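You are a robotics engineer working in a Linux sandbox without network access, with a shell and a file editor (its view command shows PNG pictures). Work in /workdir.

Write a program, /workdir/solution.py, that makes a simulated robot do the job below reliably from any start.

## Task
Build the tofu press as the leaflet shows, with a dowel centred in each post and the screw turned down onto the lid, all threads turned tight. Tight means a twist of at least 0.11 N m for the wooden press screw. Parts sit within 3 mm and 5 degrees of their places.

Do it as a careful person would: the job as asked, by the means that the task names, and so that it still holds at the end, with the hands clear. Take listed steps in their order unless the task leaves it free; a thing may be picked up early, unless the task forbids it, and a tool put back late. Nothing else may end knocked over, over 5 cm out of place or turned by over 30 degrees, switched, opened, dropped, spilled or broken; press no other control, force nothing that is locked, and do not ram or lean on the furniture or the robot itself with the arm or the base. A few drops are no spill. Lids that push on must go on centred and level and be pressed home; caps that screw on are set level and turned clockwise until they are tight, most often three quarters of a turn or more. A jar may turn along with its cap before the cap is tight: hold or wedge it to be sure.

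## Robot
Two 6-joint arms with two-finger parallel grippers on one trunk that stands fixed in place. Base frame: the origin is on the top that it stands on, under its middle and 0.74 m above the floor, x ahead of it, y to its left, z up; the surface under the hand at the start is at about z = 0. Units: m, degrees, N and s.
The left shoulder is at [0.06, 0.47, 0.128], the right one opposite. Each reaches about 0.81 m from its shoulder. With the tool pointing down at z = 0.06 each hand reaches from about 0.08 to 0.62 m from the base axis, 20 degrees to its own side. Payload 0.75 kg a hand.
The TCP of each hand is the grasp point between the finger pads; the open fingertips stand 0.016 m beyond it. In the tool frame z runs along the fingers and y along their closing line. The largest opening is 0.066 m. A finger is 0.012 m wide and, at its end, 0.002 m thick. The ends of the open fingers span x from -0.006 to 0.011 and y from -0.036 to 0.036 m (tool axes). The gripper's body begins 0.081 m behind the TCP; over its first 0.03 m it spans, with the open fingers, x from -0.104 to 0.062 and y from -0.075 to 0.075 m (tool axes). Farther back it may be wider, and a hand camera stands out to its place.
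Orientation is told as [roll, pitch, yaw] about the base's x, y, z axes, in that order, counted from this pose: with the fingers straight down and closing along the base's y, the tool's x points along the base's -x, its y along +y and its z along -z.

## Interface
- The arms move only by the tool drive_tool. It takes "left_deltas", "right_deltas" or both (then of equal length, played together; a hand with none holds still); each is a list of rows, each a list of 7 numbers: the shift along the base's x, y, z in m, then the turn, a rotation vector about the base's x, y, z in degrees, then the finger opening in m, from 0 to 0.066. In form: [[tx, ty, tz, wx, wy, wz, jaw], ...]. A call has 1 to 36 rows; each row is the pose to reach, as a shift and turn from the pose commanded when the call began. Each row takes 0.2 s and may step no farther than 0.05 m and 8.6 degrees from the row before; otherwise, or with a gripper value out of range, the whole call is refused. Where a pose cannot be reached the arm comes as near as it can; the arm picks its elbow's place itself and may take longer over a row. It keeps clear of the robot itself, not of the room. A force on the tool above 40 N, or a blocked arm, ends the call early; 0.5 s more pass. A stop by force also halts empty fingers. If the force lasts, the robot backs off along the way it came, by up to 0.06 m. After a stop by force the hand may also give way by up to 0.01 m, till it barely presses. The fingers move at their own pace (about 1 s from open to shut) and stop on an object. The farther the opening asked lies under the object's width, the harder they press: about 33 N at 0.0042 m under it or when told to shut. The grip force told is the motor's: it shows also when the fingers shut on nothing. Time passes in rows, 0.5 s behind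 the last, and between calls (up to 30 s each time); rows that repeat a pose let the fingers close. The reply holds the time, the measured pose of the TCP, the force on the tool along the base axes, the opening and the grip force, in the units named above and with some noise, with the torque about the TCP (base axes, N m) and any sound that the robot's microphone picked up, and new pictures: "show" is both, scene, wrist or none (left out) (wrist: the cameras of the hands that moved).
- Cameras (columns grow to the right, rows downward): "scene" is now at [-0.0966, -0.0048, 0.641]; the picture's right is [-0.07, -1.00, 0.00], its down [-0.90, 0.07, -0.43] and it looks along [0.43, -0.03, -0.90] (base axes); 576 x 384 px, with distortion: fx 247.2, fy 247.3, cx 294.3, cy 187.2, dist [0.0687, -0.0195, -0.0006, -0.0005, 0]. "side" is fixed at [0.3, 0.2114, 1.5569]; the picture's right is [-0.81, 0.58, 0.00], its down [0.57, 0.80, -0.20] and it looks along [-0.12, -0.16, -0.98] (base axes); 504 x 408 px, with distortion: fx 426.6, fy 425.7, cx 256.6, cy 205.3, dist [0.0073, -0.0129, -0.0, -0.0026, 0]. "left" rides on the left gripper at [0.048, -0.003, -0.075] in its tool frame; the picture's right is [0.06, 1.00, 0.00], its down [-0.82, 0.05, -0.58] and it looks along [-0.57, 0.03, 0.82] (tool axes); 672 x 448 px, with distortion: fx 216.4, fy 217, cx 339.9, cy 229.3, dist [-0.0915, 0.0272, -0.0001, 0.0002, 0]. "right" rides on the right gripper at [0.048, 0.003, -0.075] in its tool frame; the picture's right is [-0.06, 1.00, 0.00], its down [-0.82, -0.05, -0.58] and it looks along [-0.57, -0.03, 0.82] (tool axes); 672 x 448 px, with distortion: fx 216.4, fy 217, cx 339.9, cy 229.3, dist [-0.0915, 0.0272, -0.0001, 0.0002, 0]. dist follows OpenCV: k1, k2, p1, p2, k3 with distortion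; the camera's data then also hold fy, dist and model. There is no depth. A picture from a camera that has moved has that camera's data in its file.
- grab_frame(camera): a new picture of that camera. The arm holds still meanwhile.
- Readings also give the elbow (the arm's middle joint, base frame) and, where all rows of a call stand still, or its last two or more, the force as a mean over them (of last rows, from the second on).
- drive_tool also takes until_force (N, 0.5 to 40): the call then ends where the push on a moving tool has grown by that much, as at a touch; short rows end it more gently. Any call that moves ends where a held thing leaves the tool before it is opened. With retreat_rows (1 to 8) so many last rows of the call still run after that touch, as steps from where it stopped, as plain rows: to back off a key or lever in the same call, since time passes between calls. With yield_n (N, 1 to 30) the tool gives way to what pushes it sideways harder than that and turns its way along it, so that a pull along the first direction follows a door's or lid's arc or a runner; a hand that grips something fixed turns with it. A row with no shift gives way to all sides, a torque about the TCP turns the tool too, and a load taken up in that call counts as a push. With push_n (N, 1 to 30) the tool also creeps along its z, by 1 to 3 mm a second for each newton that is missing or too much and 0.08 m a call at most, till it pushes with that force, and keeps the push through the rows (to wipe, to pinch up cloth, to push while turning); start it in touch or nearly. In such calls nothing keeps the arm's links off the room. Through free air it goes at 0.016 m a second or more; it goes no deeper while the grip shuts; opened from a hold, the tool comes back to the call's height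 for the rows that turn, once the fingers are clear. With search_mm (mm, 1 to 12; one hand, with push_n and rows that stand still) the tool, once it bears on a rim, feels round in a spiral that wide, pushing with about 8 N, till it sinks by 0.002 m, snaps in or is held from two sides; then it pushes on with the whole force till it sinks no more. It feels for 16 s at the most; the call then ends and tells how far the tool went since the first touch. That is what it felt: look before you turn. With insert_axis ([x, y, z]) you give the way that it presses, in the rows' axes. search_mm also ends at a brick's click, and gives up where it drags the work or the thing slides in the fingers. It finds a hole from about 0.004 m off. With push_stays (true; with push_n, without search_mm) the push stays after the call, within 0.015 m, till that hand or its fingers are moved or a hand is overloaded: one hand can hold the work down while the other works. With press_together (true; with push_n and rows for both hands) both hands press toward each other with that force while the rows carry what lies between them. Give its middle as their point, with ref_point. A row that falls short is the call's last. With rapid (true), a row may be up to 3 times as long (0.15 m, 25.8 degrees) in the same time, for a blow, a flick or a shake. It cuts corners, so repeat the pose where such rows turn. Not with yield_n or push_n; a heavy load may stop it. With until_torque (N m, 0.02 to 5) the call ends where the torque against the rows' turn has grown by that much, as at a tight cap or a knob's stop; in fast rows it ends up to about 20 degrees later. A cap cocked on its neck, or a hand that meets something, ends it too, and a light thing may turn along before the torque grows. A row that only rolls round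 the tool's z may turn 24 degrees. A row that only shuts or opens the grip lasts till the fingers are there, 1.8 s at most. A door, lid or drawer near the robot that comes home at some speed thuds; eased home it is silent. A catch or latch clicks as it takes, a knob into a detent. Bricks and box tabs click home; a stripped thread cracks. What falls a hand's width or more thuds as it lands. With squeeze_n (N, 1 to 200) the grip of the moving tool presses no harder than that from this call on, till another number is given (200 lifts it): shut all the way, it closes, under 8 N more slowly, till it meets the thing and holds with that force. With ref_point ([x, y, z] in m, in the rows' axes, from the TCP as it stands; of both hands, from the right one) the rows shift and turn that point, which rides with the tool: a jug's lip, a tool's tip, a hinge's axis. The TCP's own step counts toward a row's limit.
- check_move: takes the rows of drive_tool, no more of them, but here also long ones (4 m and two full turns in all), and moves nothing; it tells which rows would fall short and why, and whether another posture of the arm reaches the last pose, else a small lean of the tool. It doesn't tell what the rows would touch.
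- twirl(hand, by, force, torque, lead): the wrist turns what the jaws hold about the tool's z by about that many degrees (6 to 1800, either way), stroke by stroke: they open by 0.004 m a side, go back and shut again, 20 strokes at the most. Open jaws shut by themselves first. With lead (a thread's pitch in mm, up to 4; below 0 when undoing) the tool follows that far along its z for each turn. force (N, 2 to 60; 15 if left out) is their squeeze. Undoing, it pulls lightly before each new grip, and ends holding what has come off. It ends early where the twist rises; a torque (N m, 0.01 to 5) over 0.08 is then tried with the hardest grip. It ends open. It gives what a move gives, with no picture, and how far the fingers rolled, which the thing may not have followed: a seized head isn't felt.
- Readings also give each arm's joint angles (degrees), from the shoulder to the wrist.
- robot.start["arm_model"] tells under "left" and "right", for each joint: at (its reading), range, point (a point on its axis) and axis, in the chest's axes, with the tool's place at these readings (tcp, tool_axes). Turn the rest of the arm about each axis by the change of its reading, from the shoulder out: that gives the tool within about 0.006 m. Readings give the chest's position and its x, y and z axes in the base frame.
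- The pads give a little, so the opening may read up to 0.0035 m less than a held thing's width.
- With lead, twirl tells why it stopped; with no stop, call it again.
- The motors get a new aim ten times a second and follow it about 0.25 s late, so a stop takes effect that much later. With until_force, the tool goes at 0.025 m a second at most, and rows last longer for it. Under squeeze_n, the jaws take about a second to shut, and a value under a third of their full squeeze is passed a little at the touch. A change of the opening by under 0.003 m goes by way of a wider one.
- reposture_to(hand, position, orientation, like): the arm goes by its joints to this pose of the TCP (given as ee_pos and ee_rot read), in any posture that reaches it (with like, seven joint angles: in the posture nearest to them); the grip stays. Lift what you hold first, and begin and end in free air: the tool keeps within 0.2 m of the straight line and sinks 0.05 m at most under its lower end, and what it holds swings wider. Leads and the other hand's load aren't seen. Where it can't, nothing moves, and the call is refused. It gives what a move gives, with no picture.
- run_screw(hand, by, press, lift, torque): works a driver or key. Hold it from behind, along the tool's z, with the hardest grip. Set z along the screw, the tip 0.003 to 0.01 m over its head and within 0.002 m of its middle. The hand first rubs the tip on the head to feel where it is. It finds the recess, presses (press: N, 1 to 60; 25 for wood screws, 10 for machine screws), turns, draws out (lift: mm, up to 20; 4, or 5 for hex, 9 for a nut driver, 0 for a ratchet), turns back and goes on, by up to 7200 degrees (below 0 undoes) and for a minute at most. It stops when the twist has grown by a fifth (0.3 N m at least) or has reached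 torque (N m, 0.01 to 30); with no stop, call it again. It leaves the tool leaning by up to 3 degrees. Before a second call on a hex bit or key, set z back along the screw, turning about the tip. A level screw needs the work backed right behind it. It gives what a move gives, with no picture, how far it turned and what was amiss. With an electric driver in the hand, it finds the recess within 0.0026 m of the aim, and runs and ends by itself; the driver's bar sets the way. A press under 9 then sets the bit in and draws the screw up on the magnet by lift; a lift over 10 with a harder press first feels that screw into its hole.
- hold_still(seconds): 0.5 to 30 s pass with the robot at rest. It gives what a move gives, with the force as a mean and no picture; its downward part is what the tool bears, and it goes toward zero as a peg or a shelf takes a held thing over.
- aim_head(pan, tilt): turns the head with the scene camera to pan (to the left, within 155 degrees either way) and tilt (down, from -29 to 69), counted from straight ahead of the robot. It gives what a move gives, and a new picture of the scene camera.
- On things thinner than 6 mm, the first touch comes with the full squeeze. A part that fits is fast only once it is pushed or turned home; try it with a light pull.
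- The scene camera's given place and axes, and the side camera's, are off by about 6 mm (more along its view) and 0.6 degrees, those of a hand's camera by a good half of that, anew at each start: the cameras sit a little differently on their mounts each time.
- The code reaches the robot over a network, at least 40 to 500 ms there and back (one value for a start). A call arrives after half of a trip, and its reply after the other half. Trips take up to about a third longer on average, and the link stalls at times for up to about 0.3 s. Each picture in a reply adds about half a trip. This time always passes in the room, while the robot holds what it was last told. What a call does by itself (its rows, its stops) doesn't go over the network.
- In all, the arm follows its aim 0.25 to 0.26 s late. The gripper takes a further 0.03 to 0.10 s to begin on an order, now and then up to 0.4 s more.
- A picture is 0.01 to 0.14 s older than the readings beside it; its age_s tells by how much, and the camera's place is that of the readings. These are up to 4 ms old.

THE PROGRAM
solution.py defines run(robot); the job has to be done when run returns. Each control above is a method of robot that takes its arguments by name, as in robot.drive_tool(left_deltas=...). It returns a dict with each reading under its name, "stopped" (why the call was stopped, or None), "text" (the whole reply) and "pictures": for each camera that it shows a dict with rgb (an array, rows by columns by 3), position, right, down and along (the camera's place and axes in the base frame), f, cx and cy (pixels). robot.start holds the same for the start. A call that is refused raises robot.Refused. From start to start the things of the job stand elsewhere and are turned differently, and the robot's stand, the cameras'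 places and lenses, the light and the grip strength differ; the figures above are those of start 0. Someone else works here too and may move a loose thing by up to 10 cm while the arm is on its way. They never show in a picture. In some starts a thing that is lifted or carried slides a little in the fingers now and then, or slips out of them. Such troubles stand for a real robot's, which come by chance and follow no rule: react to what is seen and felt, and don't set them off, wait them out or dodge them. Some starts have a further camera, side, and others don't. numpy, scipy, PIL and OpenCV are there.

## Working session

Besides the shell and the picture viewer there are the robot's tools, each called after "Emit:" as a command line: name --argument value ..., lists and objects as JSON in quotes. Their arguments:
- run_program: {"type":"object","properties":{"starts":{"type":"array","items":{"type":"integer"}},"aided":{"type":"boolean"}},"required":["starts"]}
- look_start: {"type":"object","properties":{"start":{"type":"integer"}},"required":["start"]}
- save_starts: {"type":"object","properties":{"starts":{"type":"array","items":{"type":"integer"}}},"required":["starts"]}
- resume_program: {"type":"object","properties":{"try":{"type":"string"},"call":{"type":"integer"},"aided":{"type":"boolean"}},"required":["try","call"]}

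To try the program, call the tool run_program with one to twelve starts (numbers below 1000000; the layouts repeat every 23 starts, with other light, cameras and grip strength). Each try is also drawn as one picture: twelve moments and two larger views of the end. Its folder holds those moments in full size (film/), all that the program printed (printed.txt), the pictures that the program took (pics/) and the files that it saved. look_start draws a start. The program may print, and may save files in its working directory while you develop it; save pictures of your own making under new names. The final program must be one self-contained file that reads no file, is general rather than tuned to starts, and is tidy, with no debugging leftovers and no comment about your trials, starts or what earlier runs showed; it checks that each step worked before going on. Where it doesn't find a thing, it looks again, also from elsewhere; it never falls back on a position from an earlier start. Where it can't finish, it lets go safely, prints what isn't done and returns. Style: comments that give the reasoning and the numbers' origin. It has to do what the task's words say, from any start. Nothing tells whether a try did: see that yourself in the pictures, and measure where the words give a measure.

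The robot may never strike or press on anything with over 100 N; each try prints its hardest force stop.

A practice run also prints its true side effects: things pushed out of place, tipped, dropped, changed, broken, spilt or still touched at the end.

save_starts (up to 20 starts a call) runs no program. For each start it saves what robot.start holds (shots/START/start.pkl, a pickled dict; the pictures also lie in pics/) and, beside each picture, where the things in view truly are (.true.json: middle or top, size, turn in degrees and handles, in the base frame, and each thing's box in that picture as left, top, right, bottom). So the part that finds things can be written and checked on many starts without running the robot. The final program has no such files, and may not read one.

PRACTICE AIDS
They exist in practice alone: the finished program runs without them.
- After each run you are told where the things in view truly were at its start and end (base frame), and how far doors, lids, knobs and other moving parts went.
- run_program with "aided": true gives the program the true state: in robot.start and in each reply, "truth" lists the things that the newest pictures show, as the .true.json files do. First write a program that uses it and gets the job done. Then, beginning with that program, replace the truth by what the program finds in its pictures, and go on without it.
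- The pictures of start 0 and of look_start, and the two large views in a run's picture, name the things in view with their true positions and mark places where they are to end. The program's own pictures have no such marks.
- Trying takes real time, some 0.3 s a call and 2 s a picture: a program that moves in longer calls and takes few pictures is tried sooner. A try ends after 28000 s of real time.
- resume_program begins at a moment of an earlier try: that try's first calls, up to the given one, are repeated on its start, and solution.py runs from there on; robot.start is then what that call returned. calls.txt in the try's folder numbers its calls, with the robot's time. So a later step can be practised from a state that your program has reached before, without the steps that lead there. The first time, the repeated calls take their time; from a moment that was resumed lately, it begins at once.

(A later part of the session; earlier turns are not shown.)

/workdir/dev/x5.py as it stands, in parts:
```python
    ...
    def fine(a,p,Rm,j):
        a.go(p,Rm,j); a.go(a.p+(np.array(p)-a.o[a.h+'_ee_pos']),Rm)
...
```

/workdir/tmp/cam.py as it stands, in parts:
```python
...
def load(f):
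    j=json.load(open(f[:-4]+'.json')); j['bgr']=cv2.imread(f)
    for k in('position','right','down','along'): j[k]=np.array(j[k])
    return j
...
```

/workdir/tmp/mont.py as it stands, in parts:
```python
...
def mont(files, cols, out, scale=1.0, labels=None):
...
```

Emit:
run_program --starts '[12,13,14,15,16,17,18,19,20,21,22]'

```text
start 12: the program ran to its end; ended at 148 s after 86 calls; force stops 0; side effects: none; picture: runs/014_start12/film.png
truly, at the start (base frame, m): tofu press base middle [0.213, 0.058, 0.02], turned 104.0 degrees; long mould side middle [0.408, 0.475, 0.04], turned -81.0 degrees; short mould side middle [0.283, 0.465, 0.038], turned -81.0 degrees; press post middle [0.138, -0.167, 0.082], turned 159.0 degrees; beam dowel middle [0.34, -0.229, 0.024], turned -90.0 degrees; long mould side middle [0.349, 0.466, 0.04], turned -81.0 degrees; short mould side middle [0.224, 0.456, 0.038], turned -81.0 degrees; press post middle [0.348, -0.436, 0.092], turned 69.0 degrees; beam dowel middle [0.34, -0.299, 0.024], turned -90.0 degrees; mould lid middle [0.421, 0.061, 0.038], turned -63.0 degrees; press beam middle [0.52, -0.364, 0.015], turned 88.0 degrees; wooden press screw middle [0.409, -0.507, 0.039], turned -17.0 degrees; blue draining board middle [0.323, 0.406, 0.011], turned -81.0 degrees; blue draining board middle [0.355, -0.33, 0.018], turned -90.0 degrees; tofu press leaflet middle [0.605, 0.035, 0.133], turned -90.0 degrees
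truly, at the end (base frame, m): tofu press base middle [0.213, 0.058, 0.02], turned 104.0 degrees; long mould side middle [0.408, 0.475, 0.04], turned -81.0 degrees; short mould side middle [0.283, 0.465, 0.038], turned -81.0 degrees; press post middle [0.138, -0.167, 0.082], turned 159.0 degrees; beam dowel middle [0.34, -0.229, 0.024], turned -90.0 degrees; long mould side middle [0.349, 0.466, 0.04], turned -81.0 degrees; short mould side middle [0.224, 0.456, 0.038], turned -81.0 degrees; press post middle [0.348, -0.436, 0.092], turned 69.0 degrees; beam dowel middle [0.34, -0.299, 0.024], turned -90.0 degrees; mould lid middle [0.421, 0.061, 0.038], turned -63.0 degrees; press beam middle [0.52, -0.364, 0.015], turned 88.0 degrees; wooden press screw middle [0.409, -0.507, 0.039], turned -17.0 degrees; blue draining board middle [0.323, 0.406, 0.011], turned -81.0 degrees; blue draining board middle [0.355, -0.33, 0.018], turned -90.0 degrees
left sync [-0.01  0.18 -0.06 -0.01  0.1   0.09] 0.8
right sync [-0.05  0.14  0.04  0.05 -0.05 -0.05] 3.4

start 13: the program ran to its end; ended at 151 s after 86 calls; force stops 0; side effects: none; picture: runs/014_start13/film.png
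truly, at the start (base frame, m): tofu press base middle [0.306, 0.032, 0.02], turned 149.0 degrees; long mould side middle [0.43, 0.461, 0.04], turned -88.0 degrees; short mould side middle [0.305, 0.467, 0.038], turned -88.0 degrees; press post middle [0.596, -0.316, 0.082], turned -56.0 degrees; beam dowel middle [0.334, -0.271, 0.024], turned -96.0 degrees; long mould side middle [0.37, 0.459, 0.04], turned -88.0 degrees; short mould side middle [0.245, 0.465, 0.038], turned -88.0 degrees; press post middle [0.529, -0.282, 0.082], turned -92.0 degrees; beam dowel middle [0.326, -0.34, 0.024], turned -96.0 degrees; mould lid middle [0.596, 0.338, 0.038], turned -122.0 degrees; press beam middle [0.202, -0.332, 0.027], turned 95.0 degrees; wooden press screw middle [0.36, -0.446, 0.049], turned 109.0 degrees; blue draining board middle [0.337, 0.403, 0.011], turned -88.0 degrees; tofu press leaflet middle [0.627, -0.021, 0.133], turned -92.0 degrees; blue draining board middle [0.338, -0.373, 0.018], turned -96.0 degrees
truly, at the end (base frame, m): tofu press base middle [0.306, 0.032, 0.02], turned 149.0 degrees; long mould side middle [0.43, 0.461, 0.04], turned -88.0 degrees; short mould side middle [0.305, 0.467, 0.038], turned -88.0 degrees; press post middle [0.596, -0.316, 0.082], turned -56.0 degrees; beam dowel middle [0.334, -0.271, 0.024], turned -96.0 degrees; long mould side middle [0.37, 0.459, 0.04], turned -88.0 degrees; short mould side middle [0.245, 0.465, 0.038], turned -88.0 degrees; press post middle [0.529, -0.282, 0.082], turned -92.0 degrees; beam dowel middle [0.326, -0.34, 0.024], turned -96.0 degrees; mould lid middle [0.596, 0.338, 0.038], turned -122.0 degrees; press beam middle [0.202, -0.332, 0.027], turned 95.0 degrees; wooden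 press screw middle [0.36, -0.446, 0.049], turned 109.0 degrees; blue draining board middle [0.337, 0.403, 0.011], turned -88.0 degrees; blue draining board middle [0.338, -0.373, 0.018], turned -96.0 degrees
left sync [ 0.04  0.14  0.1  -0.01 -0.1   0.04] 0.8
right sync [ 0.02  0.57  0.39 -0.06  0.03 -0.01] 4.2

start 14: the program ran to its end; ended at 160 s after 86 calls; force stops 0; side effects: none; picture: runs/014_start14/film.png
truly, at the start (base frame, m): tofu press base middle [0.199, 0.077, 0.02], turned -96.0 degrees; long mould side middle [0.416, 0.473, 0.04], turned -97.0 degrees; short mould side middle [0.293, 0.497, 0.038], turned -97.0 degrees; press post middle [0.362, -0.085, 0.082], turned -128.0 degrees; beam dowel middle [0.34, -0.179, 0.024], turned -90.0 degrees; long mould side middle [0.357, 0.48, 0.04], turned -97.0 degrees; short mould side middle [0.234, 0.504, 0.038], turned -97.0 degrees; press post middle [0.314, -0.424, 0.092], turned -16.0 degrees; beam dowel middle [0.34, -0.249, 0.024], turned -90.0 degrees; mould lid middle [0.39, 0.081, 0.038], turned 27.0 degrees; press beam middle [0.226, -0.222, 0.031], turned 102.0 degrees; wooden press screw middle [0.504, -0.453, 0.039], turned 30.0 degrees; blue draining board middle [0.355, -0.28, 0.018], turned -90.0 degrees; blue draining board middle [0.316, 0.429, 0.011], turned -97.0 degrees
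truly, at the end (base frame, m): tofu press base middle [0.199, 0.077, 0.02], turned -96.0 degrees; long mould side middle [0.416, 0.473, 0.04], turned -97.0 degrees; short mould side middle [0.293, 0.497, 0.038], turned -97.0 degrees; press post middle [0.362, -0.085, 0.082], turned -128.0 degrees; beam dowel middle [0.34, -0.179, 0.024], turned -90.0 degrees; long mould side middle [0.357, 0.48, 0.04], turned -97.0 degrees; short mould side middle [0.234, 0.504, 0.038], turned -97.0 degrees; press post middle [0.314, -0.424, 0.092], turned -16.0 degrees; beam dowel middle [0.34, -0.249, 0.024], turned -90.0 degrees; mould lid middle [0.39, 0.081, 0.038], turned 27.0 degrees; press beam middle [0.226, -0.222, 0.031], turned 102.0 degrees; wooden press screw middle [0.504, -0.453, 0.039], turned 30.0 degrees; blue draining board middle [0.316, 0.429, 0.011], turned -97.0 degrees; blue draining board middle [0.355, -0.28, 0.018], turned -90.0 degrees
left sync [ 0.    0.02  0.19 -0.06 -0.13 -0.02] 1.4
right sync [-0.05  0.16 -0.01 -0.    0.05 -0.05] 4.4

start 15: the program ran to its end; ended at 149 s after 86 calls; force stops 0; side effects: none; picture: runs/014_start15/film.png
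truly, at the start (base frame, m): tofu press base middle [0.403, 0.042, 0.02], turned 99.0 degrees; long mould side middle [0.396, 0.441, 0.04], turned -100.0 degrees; short mould side middle [0.274, 0.473, 0.038], turned -100.0 degrees; press post middle [0.628, -0.426, 0.082], turned -108.0 degrees; beam dowel middle [0.334, -0.27, 0.024], turned -87.0 degrees; long mould side middle [0.337, 0.452, 0.04], turned -100.0 degrees; short mould side middle [0.215, 0.484, 0.038], turned -100.0 degrees; press post middle [0.602, -0.347, 0.013], turned -110.0 degrees; beam dowel middle [0.337, -0.34, 0.024], turned -87.0 degrees; mould lid middle [0.328, 0.251, 0.048], turned 3.0 degrees; press beam middle [0.198, -0.258, 0.021], turned -99.0 degrees; wooden press screw middle [0.364, -0.406, 0.049], turned 22.0 degrees; blue draining board middle [0.292, 0.404, 0.011], turned -100.0 degrees; tofu press leaflet middle [0.63, 0.029, 0.133], turned -91.0 degrees; blue draining board middle [0.353, -0.37, 0.018], turned -87.0 degrees
truly, at the end (base frame, m): tofu press base middle [0.403, 0.042, 0.02], turned 99.0 degrees; long mould side middle [0.396, 0.441, 0.04], turned -100.0 degrees; short mould side middle [0.274, 0.473, 0.038], turned -100.0 degrees; press post middle [0.628, -0.426, 0.082], turned -108.0 degrees; beam dowel middle [0.334, -0.27, 0.024], turned -87.0 degrees; long mould side middle [0.337, 0.452, 0.04], turned -100.0 degrees; short mould side middle [0.215, 0.484, 0.038], turned -100.0 degrees; press post middle [0.602, -0.347, 0.013], turned -110.0 degrees; beam dowel middle [0.337, -0.34, 0.024], turned -87.0 degrees; mould lid middle [0.328, 0.251, 0.048], turned 3.0 degrees; press beam middle [0.198, -0.258, 0.021], turned -99.0 degrees;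 wooden press screw middle [0.364, -0.406, 0.049], turned 22.0 degrees; blue draining board middle [0.292, 0.404, 0.011], turned -100.0 degrees; blue draining board middle [0.353, -0.37, 0.018], turned -87.0 degrees
left sync [-0.1   0.19 -0.05  0.03  0.14 -0.1 ] 0.8
right sync [-0.01  0.63  0.22 -0.02  0.23  0.08] 3.7

start 16: the program ran to its end; ended at 156 s after 86 calls; force stops 0; side effects: none; picture: runs/014_start16/film.png
truly, at the start (base frame, m): tofu press base middle [0.288, 0.029, 0.02], turned -64.0 degrees; long mould side middle [0.417, 0.469, 0.04], turned -87.0 degrees; short mould side middle [0.292, 0.471, 0.038], turned -87.0 degrees; press post middle [0.543, -0.372, 0.082], turned -66.0 degrees; beam dowel middle [0.34, -0.229, 0.024], turned -90.0 degrees; long mould side middle [0.357, 0.465, 0.04], turned -87.0 degrees; short mould side middle [0.232, 0.468, 0.038], turned -87.0 degrees; press post middle [0.367, -0.436, 0.092], turned -130.0 degrees; beam dowel middle [0.34, -0.299, 0.024], turned -90.0 degrees; mould lid middle [0.268, 0.333, 0.048], turned 176.0 degrees; press beam middle [0.195, -0.338, 0.021], turned -82.0 degrees; wooden press screw middle [0.385, -0.516, 0.039], turned -138.0 degrees; blue draining board middle [0.325, 0.408, 0.011], turned -87.0 degrees; tofu press leaflet middle [0.618, 0.032, 0.133], turned -89.0 degrees; blue draining board middle [0.355, -0.33, 0.018], turned -90.0 degrees
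truly, at the end (base frame, m): tofu press base middle [0.288, 0.029, 0.02], turned -64.0 degrees; long mould side middle [0.417, 0.469, 0.04], turned -87.0 degrees; short mould side middle [0.292, 0.471, 0.038], turned -87.0 degrees; press post middle [0.543, -0.372, 0.082], turned -66.0 degrees; beam dowel middle [0.34, -0.229, 0.024], turned -90.0 degrees; long mould side middle [0.357, 0.465, 0.04], turned -87.0 degrees; short mould side middle [0.232, 0.468, 0.038], turned -87.0 degrees; press post middle [0.367, -0.436, 0.092], turned -130.0 degrees; beam dowel middle [0.34, -0.299, 0.024], turned -90.0 degrees; mould lid middle [0.268, 0.333, 0.048], turned 176.0 degrees; press beam middle [0.195, -0.338, 0.021], turned -82.0 degrees; wooden press screw middle [0.385, -0.516, 0.039], turned -138.0 degrees; blue draining board middle [0.325, 0.408, 0.011], turned -87.0 degrees; blue draining board middle [0.355, -0.33, 0.018], turned -90.0 degrees
left sync [-0.01  0.23 -0.01  0.03  0.06 -0.01] 0.8
right sync [-0.04  0.44  0.57  0.08 -0.1  -0.03] 3.9

start 17: the program ran to its end; ended at 150 s after 86 calls; force stops 0; side effects: none; picture: runs/014_start17/film.png
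truly, at the start (base frame, m): tofu press base middle [0.218, 0.069, 0.02], turned 147.0 degrees; long mould side middle [0.401, 0.486, 0.04], turned -90.0 degrees; short mould side middle [0.276, 0.496, 0.038], turned -90.0 degrees; press post middle [0.377, -0.341, 0.092], turned -81.0 degrees; beam dowel middle [0.283, -0.171, 0.024], turned -85.0 degrees; long mould side middle [0.341, 0.486, 0.04], turned -90.0 degrees; short mould side middle [0.216, 0.496, 0.038], turned -90.0 degrees; press post middle [0.315, -0.333, 0.092], turned -84.0 degrees; beam dowel middle [0.289, -0.241, 0.024], turned -85.0 degrees; mould lid middle [0.203, 0.314, 0.048], turned -140.0 degrees; press beam middle [0.118, -0.246, 0.021], turned 71.0 degrees; wooden press screw middle [0.463, -0.287, 0.039], turned 110.0 degrees; blue draining board middle [0.306, -0.27, 0.018], turned -85.0 degrees; blue draining board middle [0.305, 0.431, 0.011], turned -90.0 degrees; tofu press leaflet middle [0.568, 0.058, 0.133], turned -91.0 degrees
truly, at the end (base frame, m): tofu press base middle [0.218, 0.069, 0.02], turned 147.0 degrees; long mould side middle [0.401, 0.486, 0.04], turned -90.0 degrees; short mould side middle [0.276, 0.496, 0.038], turned -90.0 degrees; press post middle [0.377, -0.341, 0.092], turned -81.0 degrees; beam dowel middle [0.283, -0.171, 0.024], turned -85.0 degrees; long mould side middle [0.341, 0.486, 0.04], turned -90.0 degrees; short mould side middle [0.216, 0.496, 0.038], turned -90.0 degrees; press post middle [0.315, -0.333, 0.092], turned -84.0 degrees; beam dowel middle [0.289, -0.241, 0.024], turned -85.0 degrees; mould lid middle [0.203, 0.314, 0.048], turned -140.0 degrees; press beam middle [0.118, -0.246, 0.021], turned 71.0 degrees; wooden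 press screw middle [0.463, -0.287, 0.039], turned 110.0 degrees; blue draining board middle [0.305, 0.431, 0.011], turned -90.0 degrees; blue draining board middle [0.306, -0.27, 0.018], turned -85.0 degrees
left sync [-0.04  0.11  0.09  0.02 -0.06 -0.04] 0.8
right sync [ 0.03  0.22 -0.08  0.    0.05  0.03] 3.6

start 18: the program ran to its end; ended at 191 s after 86 calls; force stops 0; side effects: none; picture: runs/014_start18/film.png
truly, at the start (base frame, m): tofu press base middle [0.305, 0.043, 0.02], turned -82.0 degrees; long mould side middle [0.413, 0.451, 0.04], turned -89.0 degrees; short mould side middle [0.287, 0.458, 0.038], turned -89.0 degrees; press post middle [0.335, -0.474, 0.092], turned 59.0 degrees; beam dowel middle [0.357, -0.229, 0.024], turned -92.0 degrees; long mould side middle [0.353, 0.45, 0.04], turned -89.0 degrees; short mould side middle [0.227, 0.457, 0.038], turned -89.0 degrees; press post middle [0.443, -0.309, 0.092], turned 151.0 degrees; beam dowel middle [0.355, -0.299, 0.024], turned -92.0 degrees; mould lid middle [0.158, 0.307, 0.043], turned -94.0 degrees; press beam middle [0.18, -0.345, 0.022], turned -11.0 degrees; wooden press screw middle [0.243, -0.135, 0.039], turned -6.0 degrees; blue draining board middle [0.319, 0.394, 0.011], turned -89.0 degrees; tofu press leaflet middle [0.599, 0.112, 0.133], turned -94.0 degrees; blue draining board middle [0.369, -0.33, 0.018], turned -92.0 degrees
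truly, at the end (base frame, m): tofu press base middle [0.305, 0.043, 0.02], turned -82.0 degrees; long mould side middle [0.413, 0.451, 0.04], turned -89.0 degrees; short mould side middle [0.287, 0.458, 0.038], turned -89.0 degrees; press post middle [0.335, -0.474, 0.092], turned 59.0 degrees; beam dowel middle [0.357, -0.229, 0.024], turned -92.0 degrees; long mould side middle [0.353, 0.45, 0.04], turned -89.0 degrees; short mould side middle [0.227, 0.457, 0.038], turned -89.0 degrees; press post middle [0.443, -0.309, 0.092], turned 151.0 degrees; beam dowel middle [0.355, -0.299, 0.024], turned -92.0 degrees; mould lid middle [0.158, 0.307, 0.043], turned -94.0 degrees; press beam middle [0.18, -0.345, 0.022], turned -11.0 degrees; wooden press screw middle [0.243, -0.135, 0.039], turned -6.0 degrees; blue draining board middle [0.319, 0.394, 0.011], turned -89.0 degrees; blue draining board middle [0.369, -0.33, 0.018], turned -92.0 degrees
left sync [-0.02  0.16  0.05 -0.01  0.02  0.08] 1.0
right sync [ 0.07  0.42  0.15 -0.1   0.05  0.03] 4.5

start 19: the program ran to its end; ended at 164 s after 86 calls; force stops 0; side effects: none; picture: runs/014_start19/film.png
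truly, at the start (base frame, m): tofu press base middle [0.325, 0.039, 0.02], turned 6.0 degrees; long mould side middle [0.379, 0.495, 0.04], turned -90.0 degrees; short mould side middle [0.254, 0.506, 0.038], turned -90.0 degrees; press post middle [0.235, -0.398, 0.092], turned 174.0 degrees; beam dowel middle [0.302, -0.188, 0.024], turned -93.0 degrees; long mould side middle [0.319, 0.495, 0.04], turned -90.0 degrees; short mould side middle [0.194, 0.506, 0.038], turned -90.0 degrees; press post middle [0.326, -0.426, 0.092], turned 157.0 degrees; beam dowel middle [0.299, -0.258, 0.024], turned -93.0 degrees; mould lid middle [0.084, 0.244, 0.038], turned -91.0 degrees; press beam middle [0.121, -0.214, 0.015], turned -101.0 degrees; wooden press screw middle [0.469, -0.306, 0.039], turned -173.0 degrees; blue draining board middle [0.284, 0.44, 0.011], turned -90.0 degrees; tofu press leaflet middle [0.58, 0.057, 0.133], turned -90.0 degrees; blue draining board middle [0.312, -0.289, 0.018], turned -93.0 degrees
truly, at the end (base frame, m): tofu press base middle [0.325, 0.039, 0.02], turned 6.0 degrees; long mould side middle [0.379, 0.495, 0.04], turned -90.0 degrees; short mould side middle [0.254, 0.506, 0.038], turned -90.0 degrees; press post middle [0.235, -0.398, 0.092], turned 174.0 degrees; beam dowel middle [0.302, -0.188, 0.024], turned -93.0 degrees; long mould side middle [0.319, 0.495, 0.04], turned -90.0 degrees; short mould side middle [0.194, 0.506, 0.038], turned -90.0 degrees; press post middle [0.326, -0.426, 0.092], turned 157.0 degrees; beam dowel middle [0.299, -0.258, 0.024], turned -93.0 degrees; mould lid middle [0.084, 0.244, 0.038], turned -91.0 degrees; press beam middle [0.121, -0.214, 0.015], turned -101.0 degrees; wooden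 press screw middle [0.469, -0.306, 0.039], turned -173.0 degrees; blue draining board middle [0.284, 0.44, 0.011], turned -90.0 degrees; blue draining board middle [0.312, -0.289, 0.018], turned -93.0 degrees
left sync [ 0.04  0.17  0.03 -0.12 -0.02  0.03] 0.9
right sync [ 0.03  0.02  0.52  0.04 -0.19  0.04] 3.4

start 20: the program ran to its end; ended at 155 s after 86 calls; force stops 0; side effects: none; picture: runs/014_start20/film.png
truly, at the start (base frame, m): tofu press base middle [0.4, -0.005, 0.02], turned -77.0 degrees; long mould side middle [0.455, 0.398, 0.04], turned -93.0 degrees; short mould side middle [0.331, 0.414, 0.038], turned -93.0 degrees; press post middle [0.437, -0.471, 0.092], turned -36.0 degrees; beam dowel middle [0.43, -0.287, 0.024], turned -100.0 degrees; long mould side middle [0.396, 0.401, 0.04], turned -93.0 degrees; short mould side middle [0.271, 0.417, 0.038], turned -93.0 degrees; press post middle [0.439, -0.399, 0.092], turned -75.0 degrees; beam dowel middle [0.418, -0.356, 0.024], turned -100.0 degrees; mould lid middle [0.293, 0.233, 0.048], turned -156.0 degrees; press beam middle [0.281, -0.313, 0.025], turned 96.0 degrees; wooden press screw middle [0.234, -0.076, 0.039], turned -175.0 degrees; blue draining board middle [0.358, 0.347, 0.011], turned -93.0 degrees; tofu press leaflet middle [0.63, 0.038, 0.133], turned -91.0 degrees; blue draining board middle [0.428, -0.389, 0.018], turned -100.0 degrees
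truly, at the end (base frame, m): tofu press base middle [0.4, -0.005, 0.02], turned -77.0 degrees; long mould side middle [0.455, 0.398, 0.04], turned -93.0 degrees; short mould side middle [0.331, 0.414, 0.038], turned -93.0 degrees; press post middle [0.437, -0.471, 0.092], turned -36.0 degrees; beam dowel middle [0.43, -0.287, 0.024], turned -100.0 degrees; long mould side middle [0.396, 0.401, 0.04], turned -93.0 degrees; short mould side middle [0.271, 0.417, 0.038], turned -93.0 degrees; press post middle [0.439, -0.399, 0.092], turned -75.0 degrees; beam dowel middle [0.418, -0.356, 0.024], turned -100.0 degrees; mould lid middle [0.293, 0.233, 0.048], turned -156.0 degrees; press beam middle [0.281, -0.313, 0.025], turned 96.0 degrees; wooden press screw middle [0.234, -0.076, 0.039], turned -175.0 degrees; blue draining board middle [0.358, 0.347, 0.011], turned -93.0 degrees; blue draining board middle [0.428, -0.389, 0.018], turned -100.0 degrees
left sync [-0.02  0.26  0.04  0.04  0.06  0.09] 0.8
right sync [ 0.    0.37  0.09 -0.02 -0.1  -0.01] 4.3

start 21: the program ran to its end; ended at 165 s after 86 calls; force stops 0; side effects: none; picture: runs/014_start21/film.png
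truly, at the start (base frame, m): tofu press base middle [0.216, -0.038, 0.02], turned 180.0 degrees; long mould side middle [0.458, 0.43, 0.04], turned -97.0 degrees; short mould side middle [0.335, 0.454, 0.038], turned -97.0 degrees; press post middle [0.373, -0.357, 0.092], turned 38.0 degrees; beam dowel middle [0.35, -0.242, 0.024], turned -87.0 degrees; long mould side middle [0.398, 0.437, 0.04], turned -97.0 degrees; short mould side middle [0.275, 0.461, 0.038], turned -97.0 degrees; press post middle [0.169, -0.277, 0.082], turned 50.0 degrees; beam dowel middle [0.354, -0.312, 0.024], turned -87.0 degrees; mould lid middle [0.309, 0.277, 0.048], turned -52.0 degrees; press beam middle [0.27, -0.347, 0.033], turned -87.0 degrees; wooden press screw middle [0.397, -0.435, 0.049], turned -143.0 degrees; blue draining board middle [0.357, 0.386, 0.011], turned -97.0 degrees; blue draining board middle [0.37, -0.342, 0.018], turned -87.0 degrees; tofu press leaflet middle [0.625, 0.015, 0.133], turned -90.0 degrees
truly, at the end (base frame, m): tofu press base middle [0.216, -0.038, 0.02], turned 180.0 degrees; long mould side middle [0.458, 0.43, 0.04], turned -97.0 degrees; short mould side middle [0.335, 0.454, 0.038], turned -97.0 degrees; press post middle [0.373, -0.357, 0.092], turned 38.0 degrees; beam dowel middle [0.35, -0.242, 0.024], turned -87.0 degrees; long mould side middle [0.398, 0.437, 0.04], turned -97.0 degrees; short mould side middle [0.275, 0.461, 0.038], turned -97.0 degrees; press post middle [0.169, -0.277, 0.082], turned 50.0 degrees; beam dowel middle [0.354, -0.312, 0.024], turned -87.0 degrees; mould lid middle [0.309, 0.277, 0.048], turned -52.0 degrees; press beam middle [0.27, -0.347, 0.033], turned -87.0 degrees; wooden press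 screw middle [0.397, -0.435, 0.049], turned -143.0 degrees; blue draining board middle [0.357, 0.386, 0.011], turned -97.0 degrees; blue draining board middle [0.37, -0.342, 0.018], turned -87.0 degrees
left sync [-0.    0.15  0.12  0.05 -0.05  0.01] 0.9
right sync [ 0.01  0.26  0.06  0.17 -0.01  0.06] 4.6

start 22: the program ran to its end; ended at 163 s after 86 calls; force stops 0; side effects: none; picture: runs/014_start22/film.png
truly, at the start (base frame, m): tofu press base middle [0.302, 0.083, 0.02], turned -84.0 degrees; long mould side middle [0.411, 0.469, 0.04], turned -90.0 degrees; short mould side middle [0.286, 0.479, 0.038], turned -90.0 degrees; press post middle [0.347, -0.5, 0.013], turned 169.0 degrees; beam dowel middle [0.223, -0.149, 0.024], turned -79.0 degrees; long mould side middle [0.351, 0.469, 0.04], turned -90.0 degrees; short mould side middle [0.226, 0.479, 0.038], turned -90.0 degrees; press post middle [0.249, -0.299, 0.092], turned 89.0 degrees; beam dowel middle [0.236, -0.218, 0.024], turned -79.0 degrees; mould lid middle [0.169, 0.297, 0.045], turned 87.0 degrees; press beam middle [0.073, -0.196, 0.015], turned 94.0 degrees; wooden press screw middle [0.342, -0.187, 0.049], turned 112.0 degrees; tofu press leaflet middle [0.554, -0.045, 0.133], turned -95.0 degrees; blue draining board middle [0.257, -0.246, 0.018], turned -79.0 degrees; blue draining board middle [0.316, 0.414, 0.011], turned -90.0 degrees
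truly, at the end (base frame, m): tofu press base middle [0.302, 0.083, 0.02], turned -84.0 degrees; long mould side middle [0.411, 0.469, 0.04], turned -90.0 degrees; short mould side middle [0.286, 0.479, 0.038], turned -90.0 degrees; press post middle [0.347, -0.5, 0.013], turned 169.0 degrees; beam dowel middle [0.223, -0.149, 0.024], turned -79.0 degrees; long mould side middle [0.351, 0.469, 0.04], turned -90.0 degrees; short mould side middle [0.226, 0.479, 0.038], turned -90.0 degrees; press post middle [0.249, -0.299, 0.092], turned 89.0 degrees; beam dowel middle [0.236, -0.218, 0.024], turned -79.0 degrees; mould lid middle [0.169, 0.297, 0.045], turned 87.0 degrees; press beam middle [0.073, -0.196, 0.015], turned 94.0 degrees; wooden press screw middle [0.342, -0.187, 0.049], turned 112.0 degrees; blue draining board middle [0.316, 0.414, 0.011], turned -90.0 degrees; blue draining board middle [0.257, -0.246, 0.018], turned -79.0 degrees
left sync [ 0.03  0.21 -0.11  0.02  0.04  0.04] 0.9
right sync [-0.01  0.43  0.41 -0.01  0.06 -0.02] 4.1
```

```bash
cd /workdir; cat tmp/dv.py tmp/mont.py; cat > tmp/w1.py <<'E'
import pickle,numpy as np,glob
np.set_printoptions(precision=2,suppress=True,linewidth=200)
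D=np.pi/180
R={}
for f in glob.glob('runs/013_start*/fine.pkl'):
    for a,k,it,dq,g in pickle.load(open(f,'rb')): R.setdefault(it,[]).append(np.r_[dq/D,g[:3]*1e3,g[3:]/D])
for it in sorted(R):
    A=np.array(R[it]); print(it,len(A),'rms',np.sqrt((A**2).mean(0)),'med|.|',np.median(np.abs(A[:,6:]),0))
E
python3 tmp/w1.py
```

```text
import sys,pickle,glob,json,time
sys.path.insert(0,'/workdir/tmp')
from mont import *
for f in ('p1_geom','shapes_par','p3_fit'): exec(open(f'/workdir/dev/{f}.py').read())
PIXEL_ORIGIN=0.0
np.set_printoptions(precision=2,suppress=True,linewidth=200)
def loadview(f):
    j=json.load(open(f[:-4]+'.json')); j['rgb']=cv2.imread(f)[...,::-1]
    v=View(j); v.name=f
    if 'left' in f or 'right' in f: darkmask(v); v.centre+=[-.4,-2]; v.focal-=[1.7,1.2]
    return v
def darkmask(v):
    g=cv2.GaussianBlur(v.rgb,(0,0),1.2).astype(float); w=np.percentile(g.reshape(-1,3),90,axis=0); g=g/w
    m=((g.max(2)<0.5)&(g[...,0]-g[...,2]<0.045)).astype(np.uint8); m[:170]=0
    m=cv2.morphologyEx(m,cv2.MORPH_OPEN,np.ones((3,3)))
    n,l=cv2.connectedComponents(m); keep=np.isin(l,[x for x in np.unique(l[-1]) if x>0])
    v.hidden=cv2.dilate(keep.astype(np.uint8),np.ones((9,9)))>0
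def draw(v,bodies,scale=2,crop=None,others=(),gain=None):
    im=v.rgb[...,::-1]; im=cv2.convertScaleAbs(im,alpha=gain or 230/np.percentile(im,99))
    im=cv2.resize(im,None,fx=scale,fy=scale,interpolation=cv2.INTER_CUBIC); allp=[]
    for b in bodies:
        e=Edges(v,b,list(bodies)+list(others),2)
        if not len(e.index): continue
        w=e.match(0.9)[1]/e.share; allp.append(e.pixels)
        for p,k in zip(e.pixels,w): cv2.circle(im,tuple(int(x) for x in ((p+0.5)*scale-0.5)*16),14,(0,255,0) if k>0.4 else (255,0,255),-1,cv2.LINE_AA,4)
    if crop and allp:
        P=np.vstack(allp); lo=np.maximum(P.min(0)-crop,0)*scale; hi=(P.max(0)+crop)*scale
        im=im[int(lo[1]):int(hi[1]),int(lo[0]):int(hi[0])]
    return im
def truthT(t): return pose(t['centre'],Z*t['yaw']*DEG)
def coarse(v,b,rng=30,move='cam'):
    # image-shift search on oriented gradients
    g=cv2.GaussianBlur(v.rgb,(0,0),1.5).astype(np.float32)
    gx=cv2.Sobel(g,cv2.CV_32F,1,0)/8; gy=cv2.Sobel(g,cv2.CV_32F,0,1)/8; L=g.mean(2)+30
    best=[];T0=v.T.copy()
    for rz in (-4,-2,0,2,4):
        v.T=T0@pose(rot=Z*rz*DEG); e=Edges(v,b,[b],1)
        if len(e.index)<10: v.T=T0; return []
        k=slice(None,None,max(1,len(e.index)//250))
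        S=np.array([(i,j) for i in range(-rng,rng+1,3) for j in range(-rng,rng+1,3)])
        P=e.pixels[k][None]+S[:,None]; n=e.normals[k]
        d=v.at(gx,P)*n[:,0,None]+v.at(gy,P)*n[:,1,None]
        sc=(np.minimum(np.linalg.norm(d,axis=-1)/v.at(L,P)/0.06,1)*~v.at(v.hidden,P)).mean(1)
        for i in np.argsort(-sc)[:3]: best.append((sc[i],rz,S[i]))
    best.sort(key=lambda x:-x[0]); v.T=T0
    return [T0@pose(rot=Z*rz*DEG)@pose(rot=[s[1]/v.focal[0]*.9,-s[0]/v.focal[0]*.9,0]) for _,rz,s in best[:5]]
def fitcam(v,b):
    T0=v.T.copy();res=[]
    for T in coarse(v,b):
        v.T=T; f=Fit([v],[b],[Tie(v,None,T0,spread(20,5))],reaches=(12,8,4,2)); res.append((f.support(b),v.T,f))
    if not res: return None
    res.sort(key=lambda r:-r[0][0]); v.T=res[0][1]; v.T0=T0
    return res[0]
def refine(fn,G,names,obs,rounds=(4,3,2,2),prior=3.0,others=None,quiet=False):
    """obs: list of (view, body); cameras move freely, dims are solved jointly"""
    G=dict(G);G0_=dict(G); counts=fn(G).finish().counts
    for reach in rounds:
        sh=fn(G).finish(counts); D=[]
        for n in names:
            g=dict(G);g[n]+=0.01;D.append((fn(g).finish(counts).points-sh.points)/0.01)
        D=np.array(D); H=np.eye(len(names))/prior**2; bb=np.array([(G0_[n]-G[n])/prior**2 for n in names])
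        for v,b in obs:
            b.shape=sh
            f=Fit([v],[b],[Tie(v,None,v.T.copy(),spread(10,3))],others=getattr(v,'others',()),reaches=(reach,))
            if not f.edges: continue
            e=f.edges[0]; r,w,s,P=e.match(max(0.8,reach*0.35))
            A=np.einsum('knj,nj->nk',D[:,e.index]@b.T[:3,:3].T,s); C=np.c_[s,np.cross(P-b.T[:3,3],s)]
            Ci=np.linalg.inv(C.T@(w[:,None]*C)+np.diag(1/spread(5,2)**2)); AC=A.T@(w[:,None]*C)
            H+=A.T@(w[:,None]*A)-AC@Ci@AC.T; bb+=A.T@(w*r)-AC@Ci@(C.T@(w*r))
        d=np.linalg.solve(H,bb)
        for n,x in zip(names,d): G[n]+=x
    sd=np.sqrt(np.diag(np.linalg.inv(H)))
    if not quiet: print(', '.join(f'{n}={G[n]:.2f}({s:.2f})' for n,s in zip(names,sd)))
    return G
import cv2, numpy as np, sys
def mont(files, cols, out, scale=1.0, labels=None):
    ims=[cv2.imread(f) if isinstance(f,str) else f for f in files]
    ims=[cv2.resize(i,None,fx=scale,fy=scale,interpolation=cv2.INTER_CUBIC if scale>1 else cv2.INTER_AREA) for i in ims]
    h=max(i.shape[0] for i in ims); w=max(i.shape[1] for i in ims)
    rows=(len(ims)+cols-1)//cols
    M=np.zeros((rows*h,cols*w,3),np.uint8)
    for k,i in enumerate(ims):
        if labels: cv2.putText(i,str(labels[k]),(5,18),0,0.6,(0,255,255),2)
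        M[k//cols*h:k//cols*h+i.shape[0],k%cols*w:k%cols*w+i.shape[1]]=i
    cv2.imwrite(out,M)
def pack(ims,W=1500):
    rows=[];cur=[];w=0
    for i in ims:
        if w+i.shape[1]>W and cur: rows.append(cur);cur=[];w=0
        cur.append(i);w+=i.shape[1]
    rows.append(cur); H=sum(max(i.shape[0] for i in r) for r in rows); M=np.zeros((H,max(sum(i.shape[1] for i in r) for r in rows),3),np.uint8); y=0
    for r in rows:
        x=0
        for i in r: M[y:y+i.shape[0],x:x+i.shape[1]]=i; x+=i.shape[1]
        y+=max(i.shape[0] for i in r)
    return M
0 88 rms [0.11 0.26 0.34 0.17 0.28 0.2  0.91 0.99 1.31 0.23 0.17 0.17] med|.| [0.66 0.66 0.87 0.11 0.08 0.14]
1 88 rms [0.07 0.15 0.24 0.18 0.26 0.19 0.78 0.7  1.   0.24 0.17 0.18] med|.| [0.56 0.5  0.58 0.15 0.1  0.13]
2 88 rms [0.08 0.15 0.26 0.18 0.24 0.23 0.75 0.66 1.09 0.2  0.16 0.21] med|.| [0.53 0.46 0.81 0.14 0.12 0.15]
3 88 rms [0.08 0.12 0.21 0.16 0.26 0.21 0.65 0.86 1.21 0.24 0.16 0.19] med|.| [0.4  0.57 0.86 0.12 0.12 0.15]
4 88 rms [0.07 0.12 0.2  0.15 0.24 0.22 0.69 0.68 0.84 0.2  0.15 0.2 ] med|.| [0.38 0.39 0.62 0.11 0.12 0.15]
10 44 rms [0.08 0.12 0.27 0.15 0.27 0.22 0.73 0.85 1.24 0.21 0.12 0.21] med|.| [0.5  0.6  1.   0.2  0.1  0.15]
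11 44 rms [0.05 0.1  0.29 0.15 0.31 0.26 0.5  0.71 1.51 0.25 0.13 0.23] med|.| [0.3  0.5  1.25 0.2  0.1  0.15]
```

```bash
cd /workdir
cat > tmp/sv.py <<'E'
import glob,pickle,json,re
def logof(s):
    f=glob.glob(f'/workdir/runs/0{"09" if s==0 else "13" if s<12 else "14"}_start{s}/log.pkl')[0]
    return pickle.load(open(f,'rb'))
def startof(s): return pickle.load(open(f'/workdir/shots/{s}/start.pkl','rb'))
E
cat > tmp/w2.py <<'E'
import sys; sys.path.insert(0,'tmp')
from sv import *; from mont import *
s=int(sys.argv[1]); L=logof(s)
mont([l['pic']['rgb'][...,::-1].copy() for l in L[:20]],4,'tmp/a.png',0.62,labels=list(range(20)))
E
python3 tmp/w2.py 14; ls shots/14 shots/14/pics; python3 -c "
import json;print(json.dumps(json.load(open('shots/14/pics/000_scene.true.json')))[:1800])"
```

```text
shots/14:
pics
start.pkl

shots/14/pics:
000_left.json
000_left.png
000_left.true.json
000_right.json
000_right.png
000_right.true.json
000_scene.json
000_scene.png
000_scene.true.json
000_side.json
000_side.png
000_side.true.json
{"time_s": 0.0, "things": [{"name": "tofu press base", "centre": [0.199, 0.077, 0.02], "size": [0.26, 0.17, 0.04], "yaw": -96.0, "tilt": 0, "foot_top_z": [0.0, 0.04], "box": [238, 184, 316, 256]}, {"name": "long mould side", "centre": [0.416, 0.473, 0.04], "size": [0.16, 0.01, 0.06], "yaw": -97.0, "tilt": 0, "foot_top_z": [0.01, 0.07], "box": [240, 117, 264, 149]}, {"name": "short mould side", "centre": [0.293, 0.497, 0.038], "size": [0.13, 0.01, 0.055], "yaw": -97.0, "tilt": 0, "foot_top_z": [0.01, 0.065], "box": [216, 131, 235, 159]}, {"name": "press post", "centre": [0.362, -0.085, 0.082], "size": [0.026, 0.04, 0.164], "yaw": -128.0, "tilt": 0, "foot_top_z": [0.0, 0.164], "box": [332, 193, 346, 226]}, {"name": "beam dowel", "centre": [0.34, -0.179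, 0.024], "size": [0.012, 0.074, 0.012], "yaw": -90.0, "tilt": 10, "foot_top_z": [0.017, 0.031], "box": [345, 231, 361, 245]}, {"name": "long mould side", "centre": [0.357, 0.48, 0.04], "size": [0.16, 0.01, 0.06], "yaw": -97.0, "tilt": 0, "foot_top_z": [0.01, 0.07], "box": [228, 122, 252, 155]}, {"name": "short mould side", "centre": [0.234, 0.504, 0.038], "size": [0.13, 0.01, 0.055], "yaw": -97.0, "tilt": 0, "foot_top_z": [0.01, 0.065], "box": [203, 136, 223, 165]}, {"name": "press post", "centre": [0.314, -0.424, 0.092], "size": [0.026, 0.04, 0.164], "yaw": -16.0, "tilt": 0, "foot_top_z": [0.01, 0.174], "box": [397, 262, 414, 295]}, {"name": "beam dowel", "centre": [0.34, -0.249, 0.024], "size": [0.012, 0.074, 0.012], "yaw": -90.0, "tilt": 10, "foot_top_z": [0.017, 0.031], "box": [360, 243, 375, 257]}, {"name": "mould lid", "centre": [0.39, 0.081, 0.038], "size": [0.107, 0.077, 0.075], "yaw": 27.0, "tilt": 0, "foot_top_z": [0.0, 0.075], "box": [298, 177, 325, 207]}, {"name": "press beam", "centre": [0.226, -0.222, 0.031], 
```

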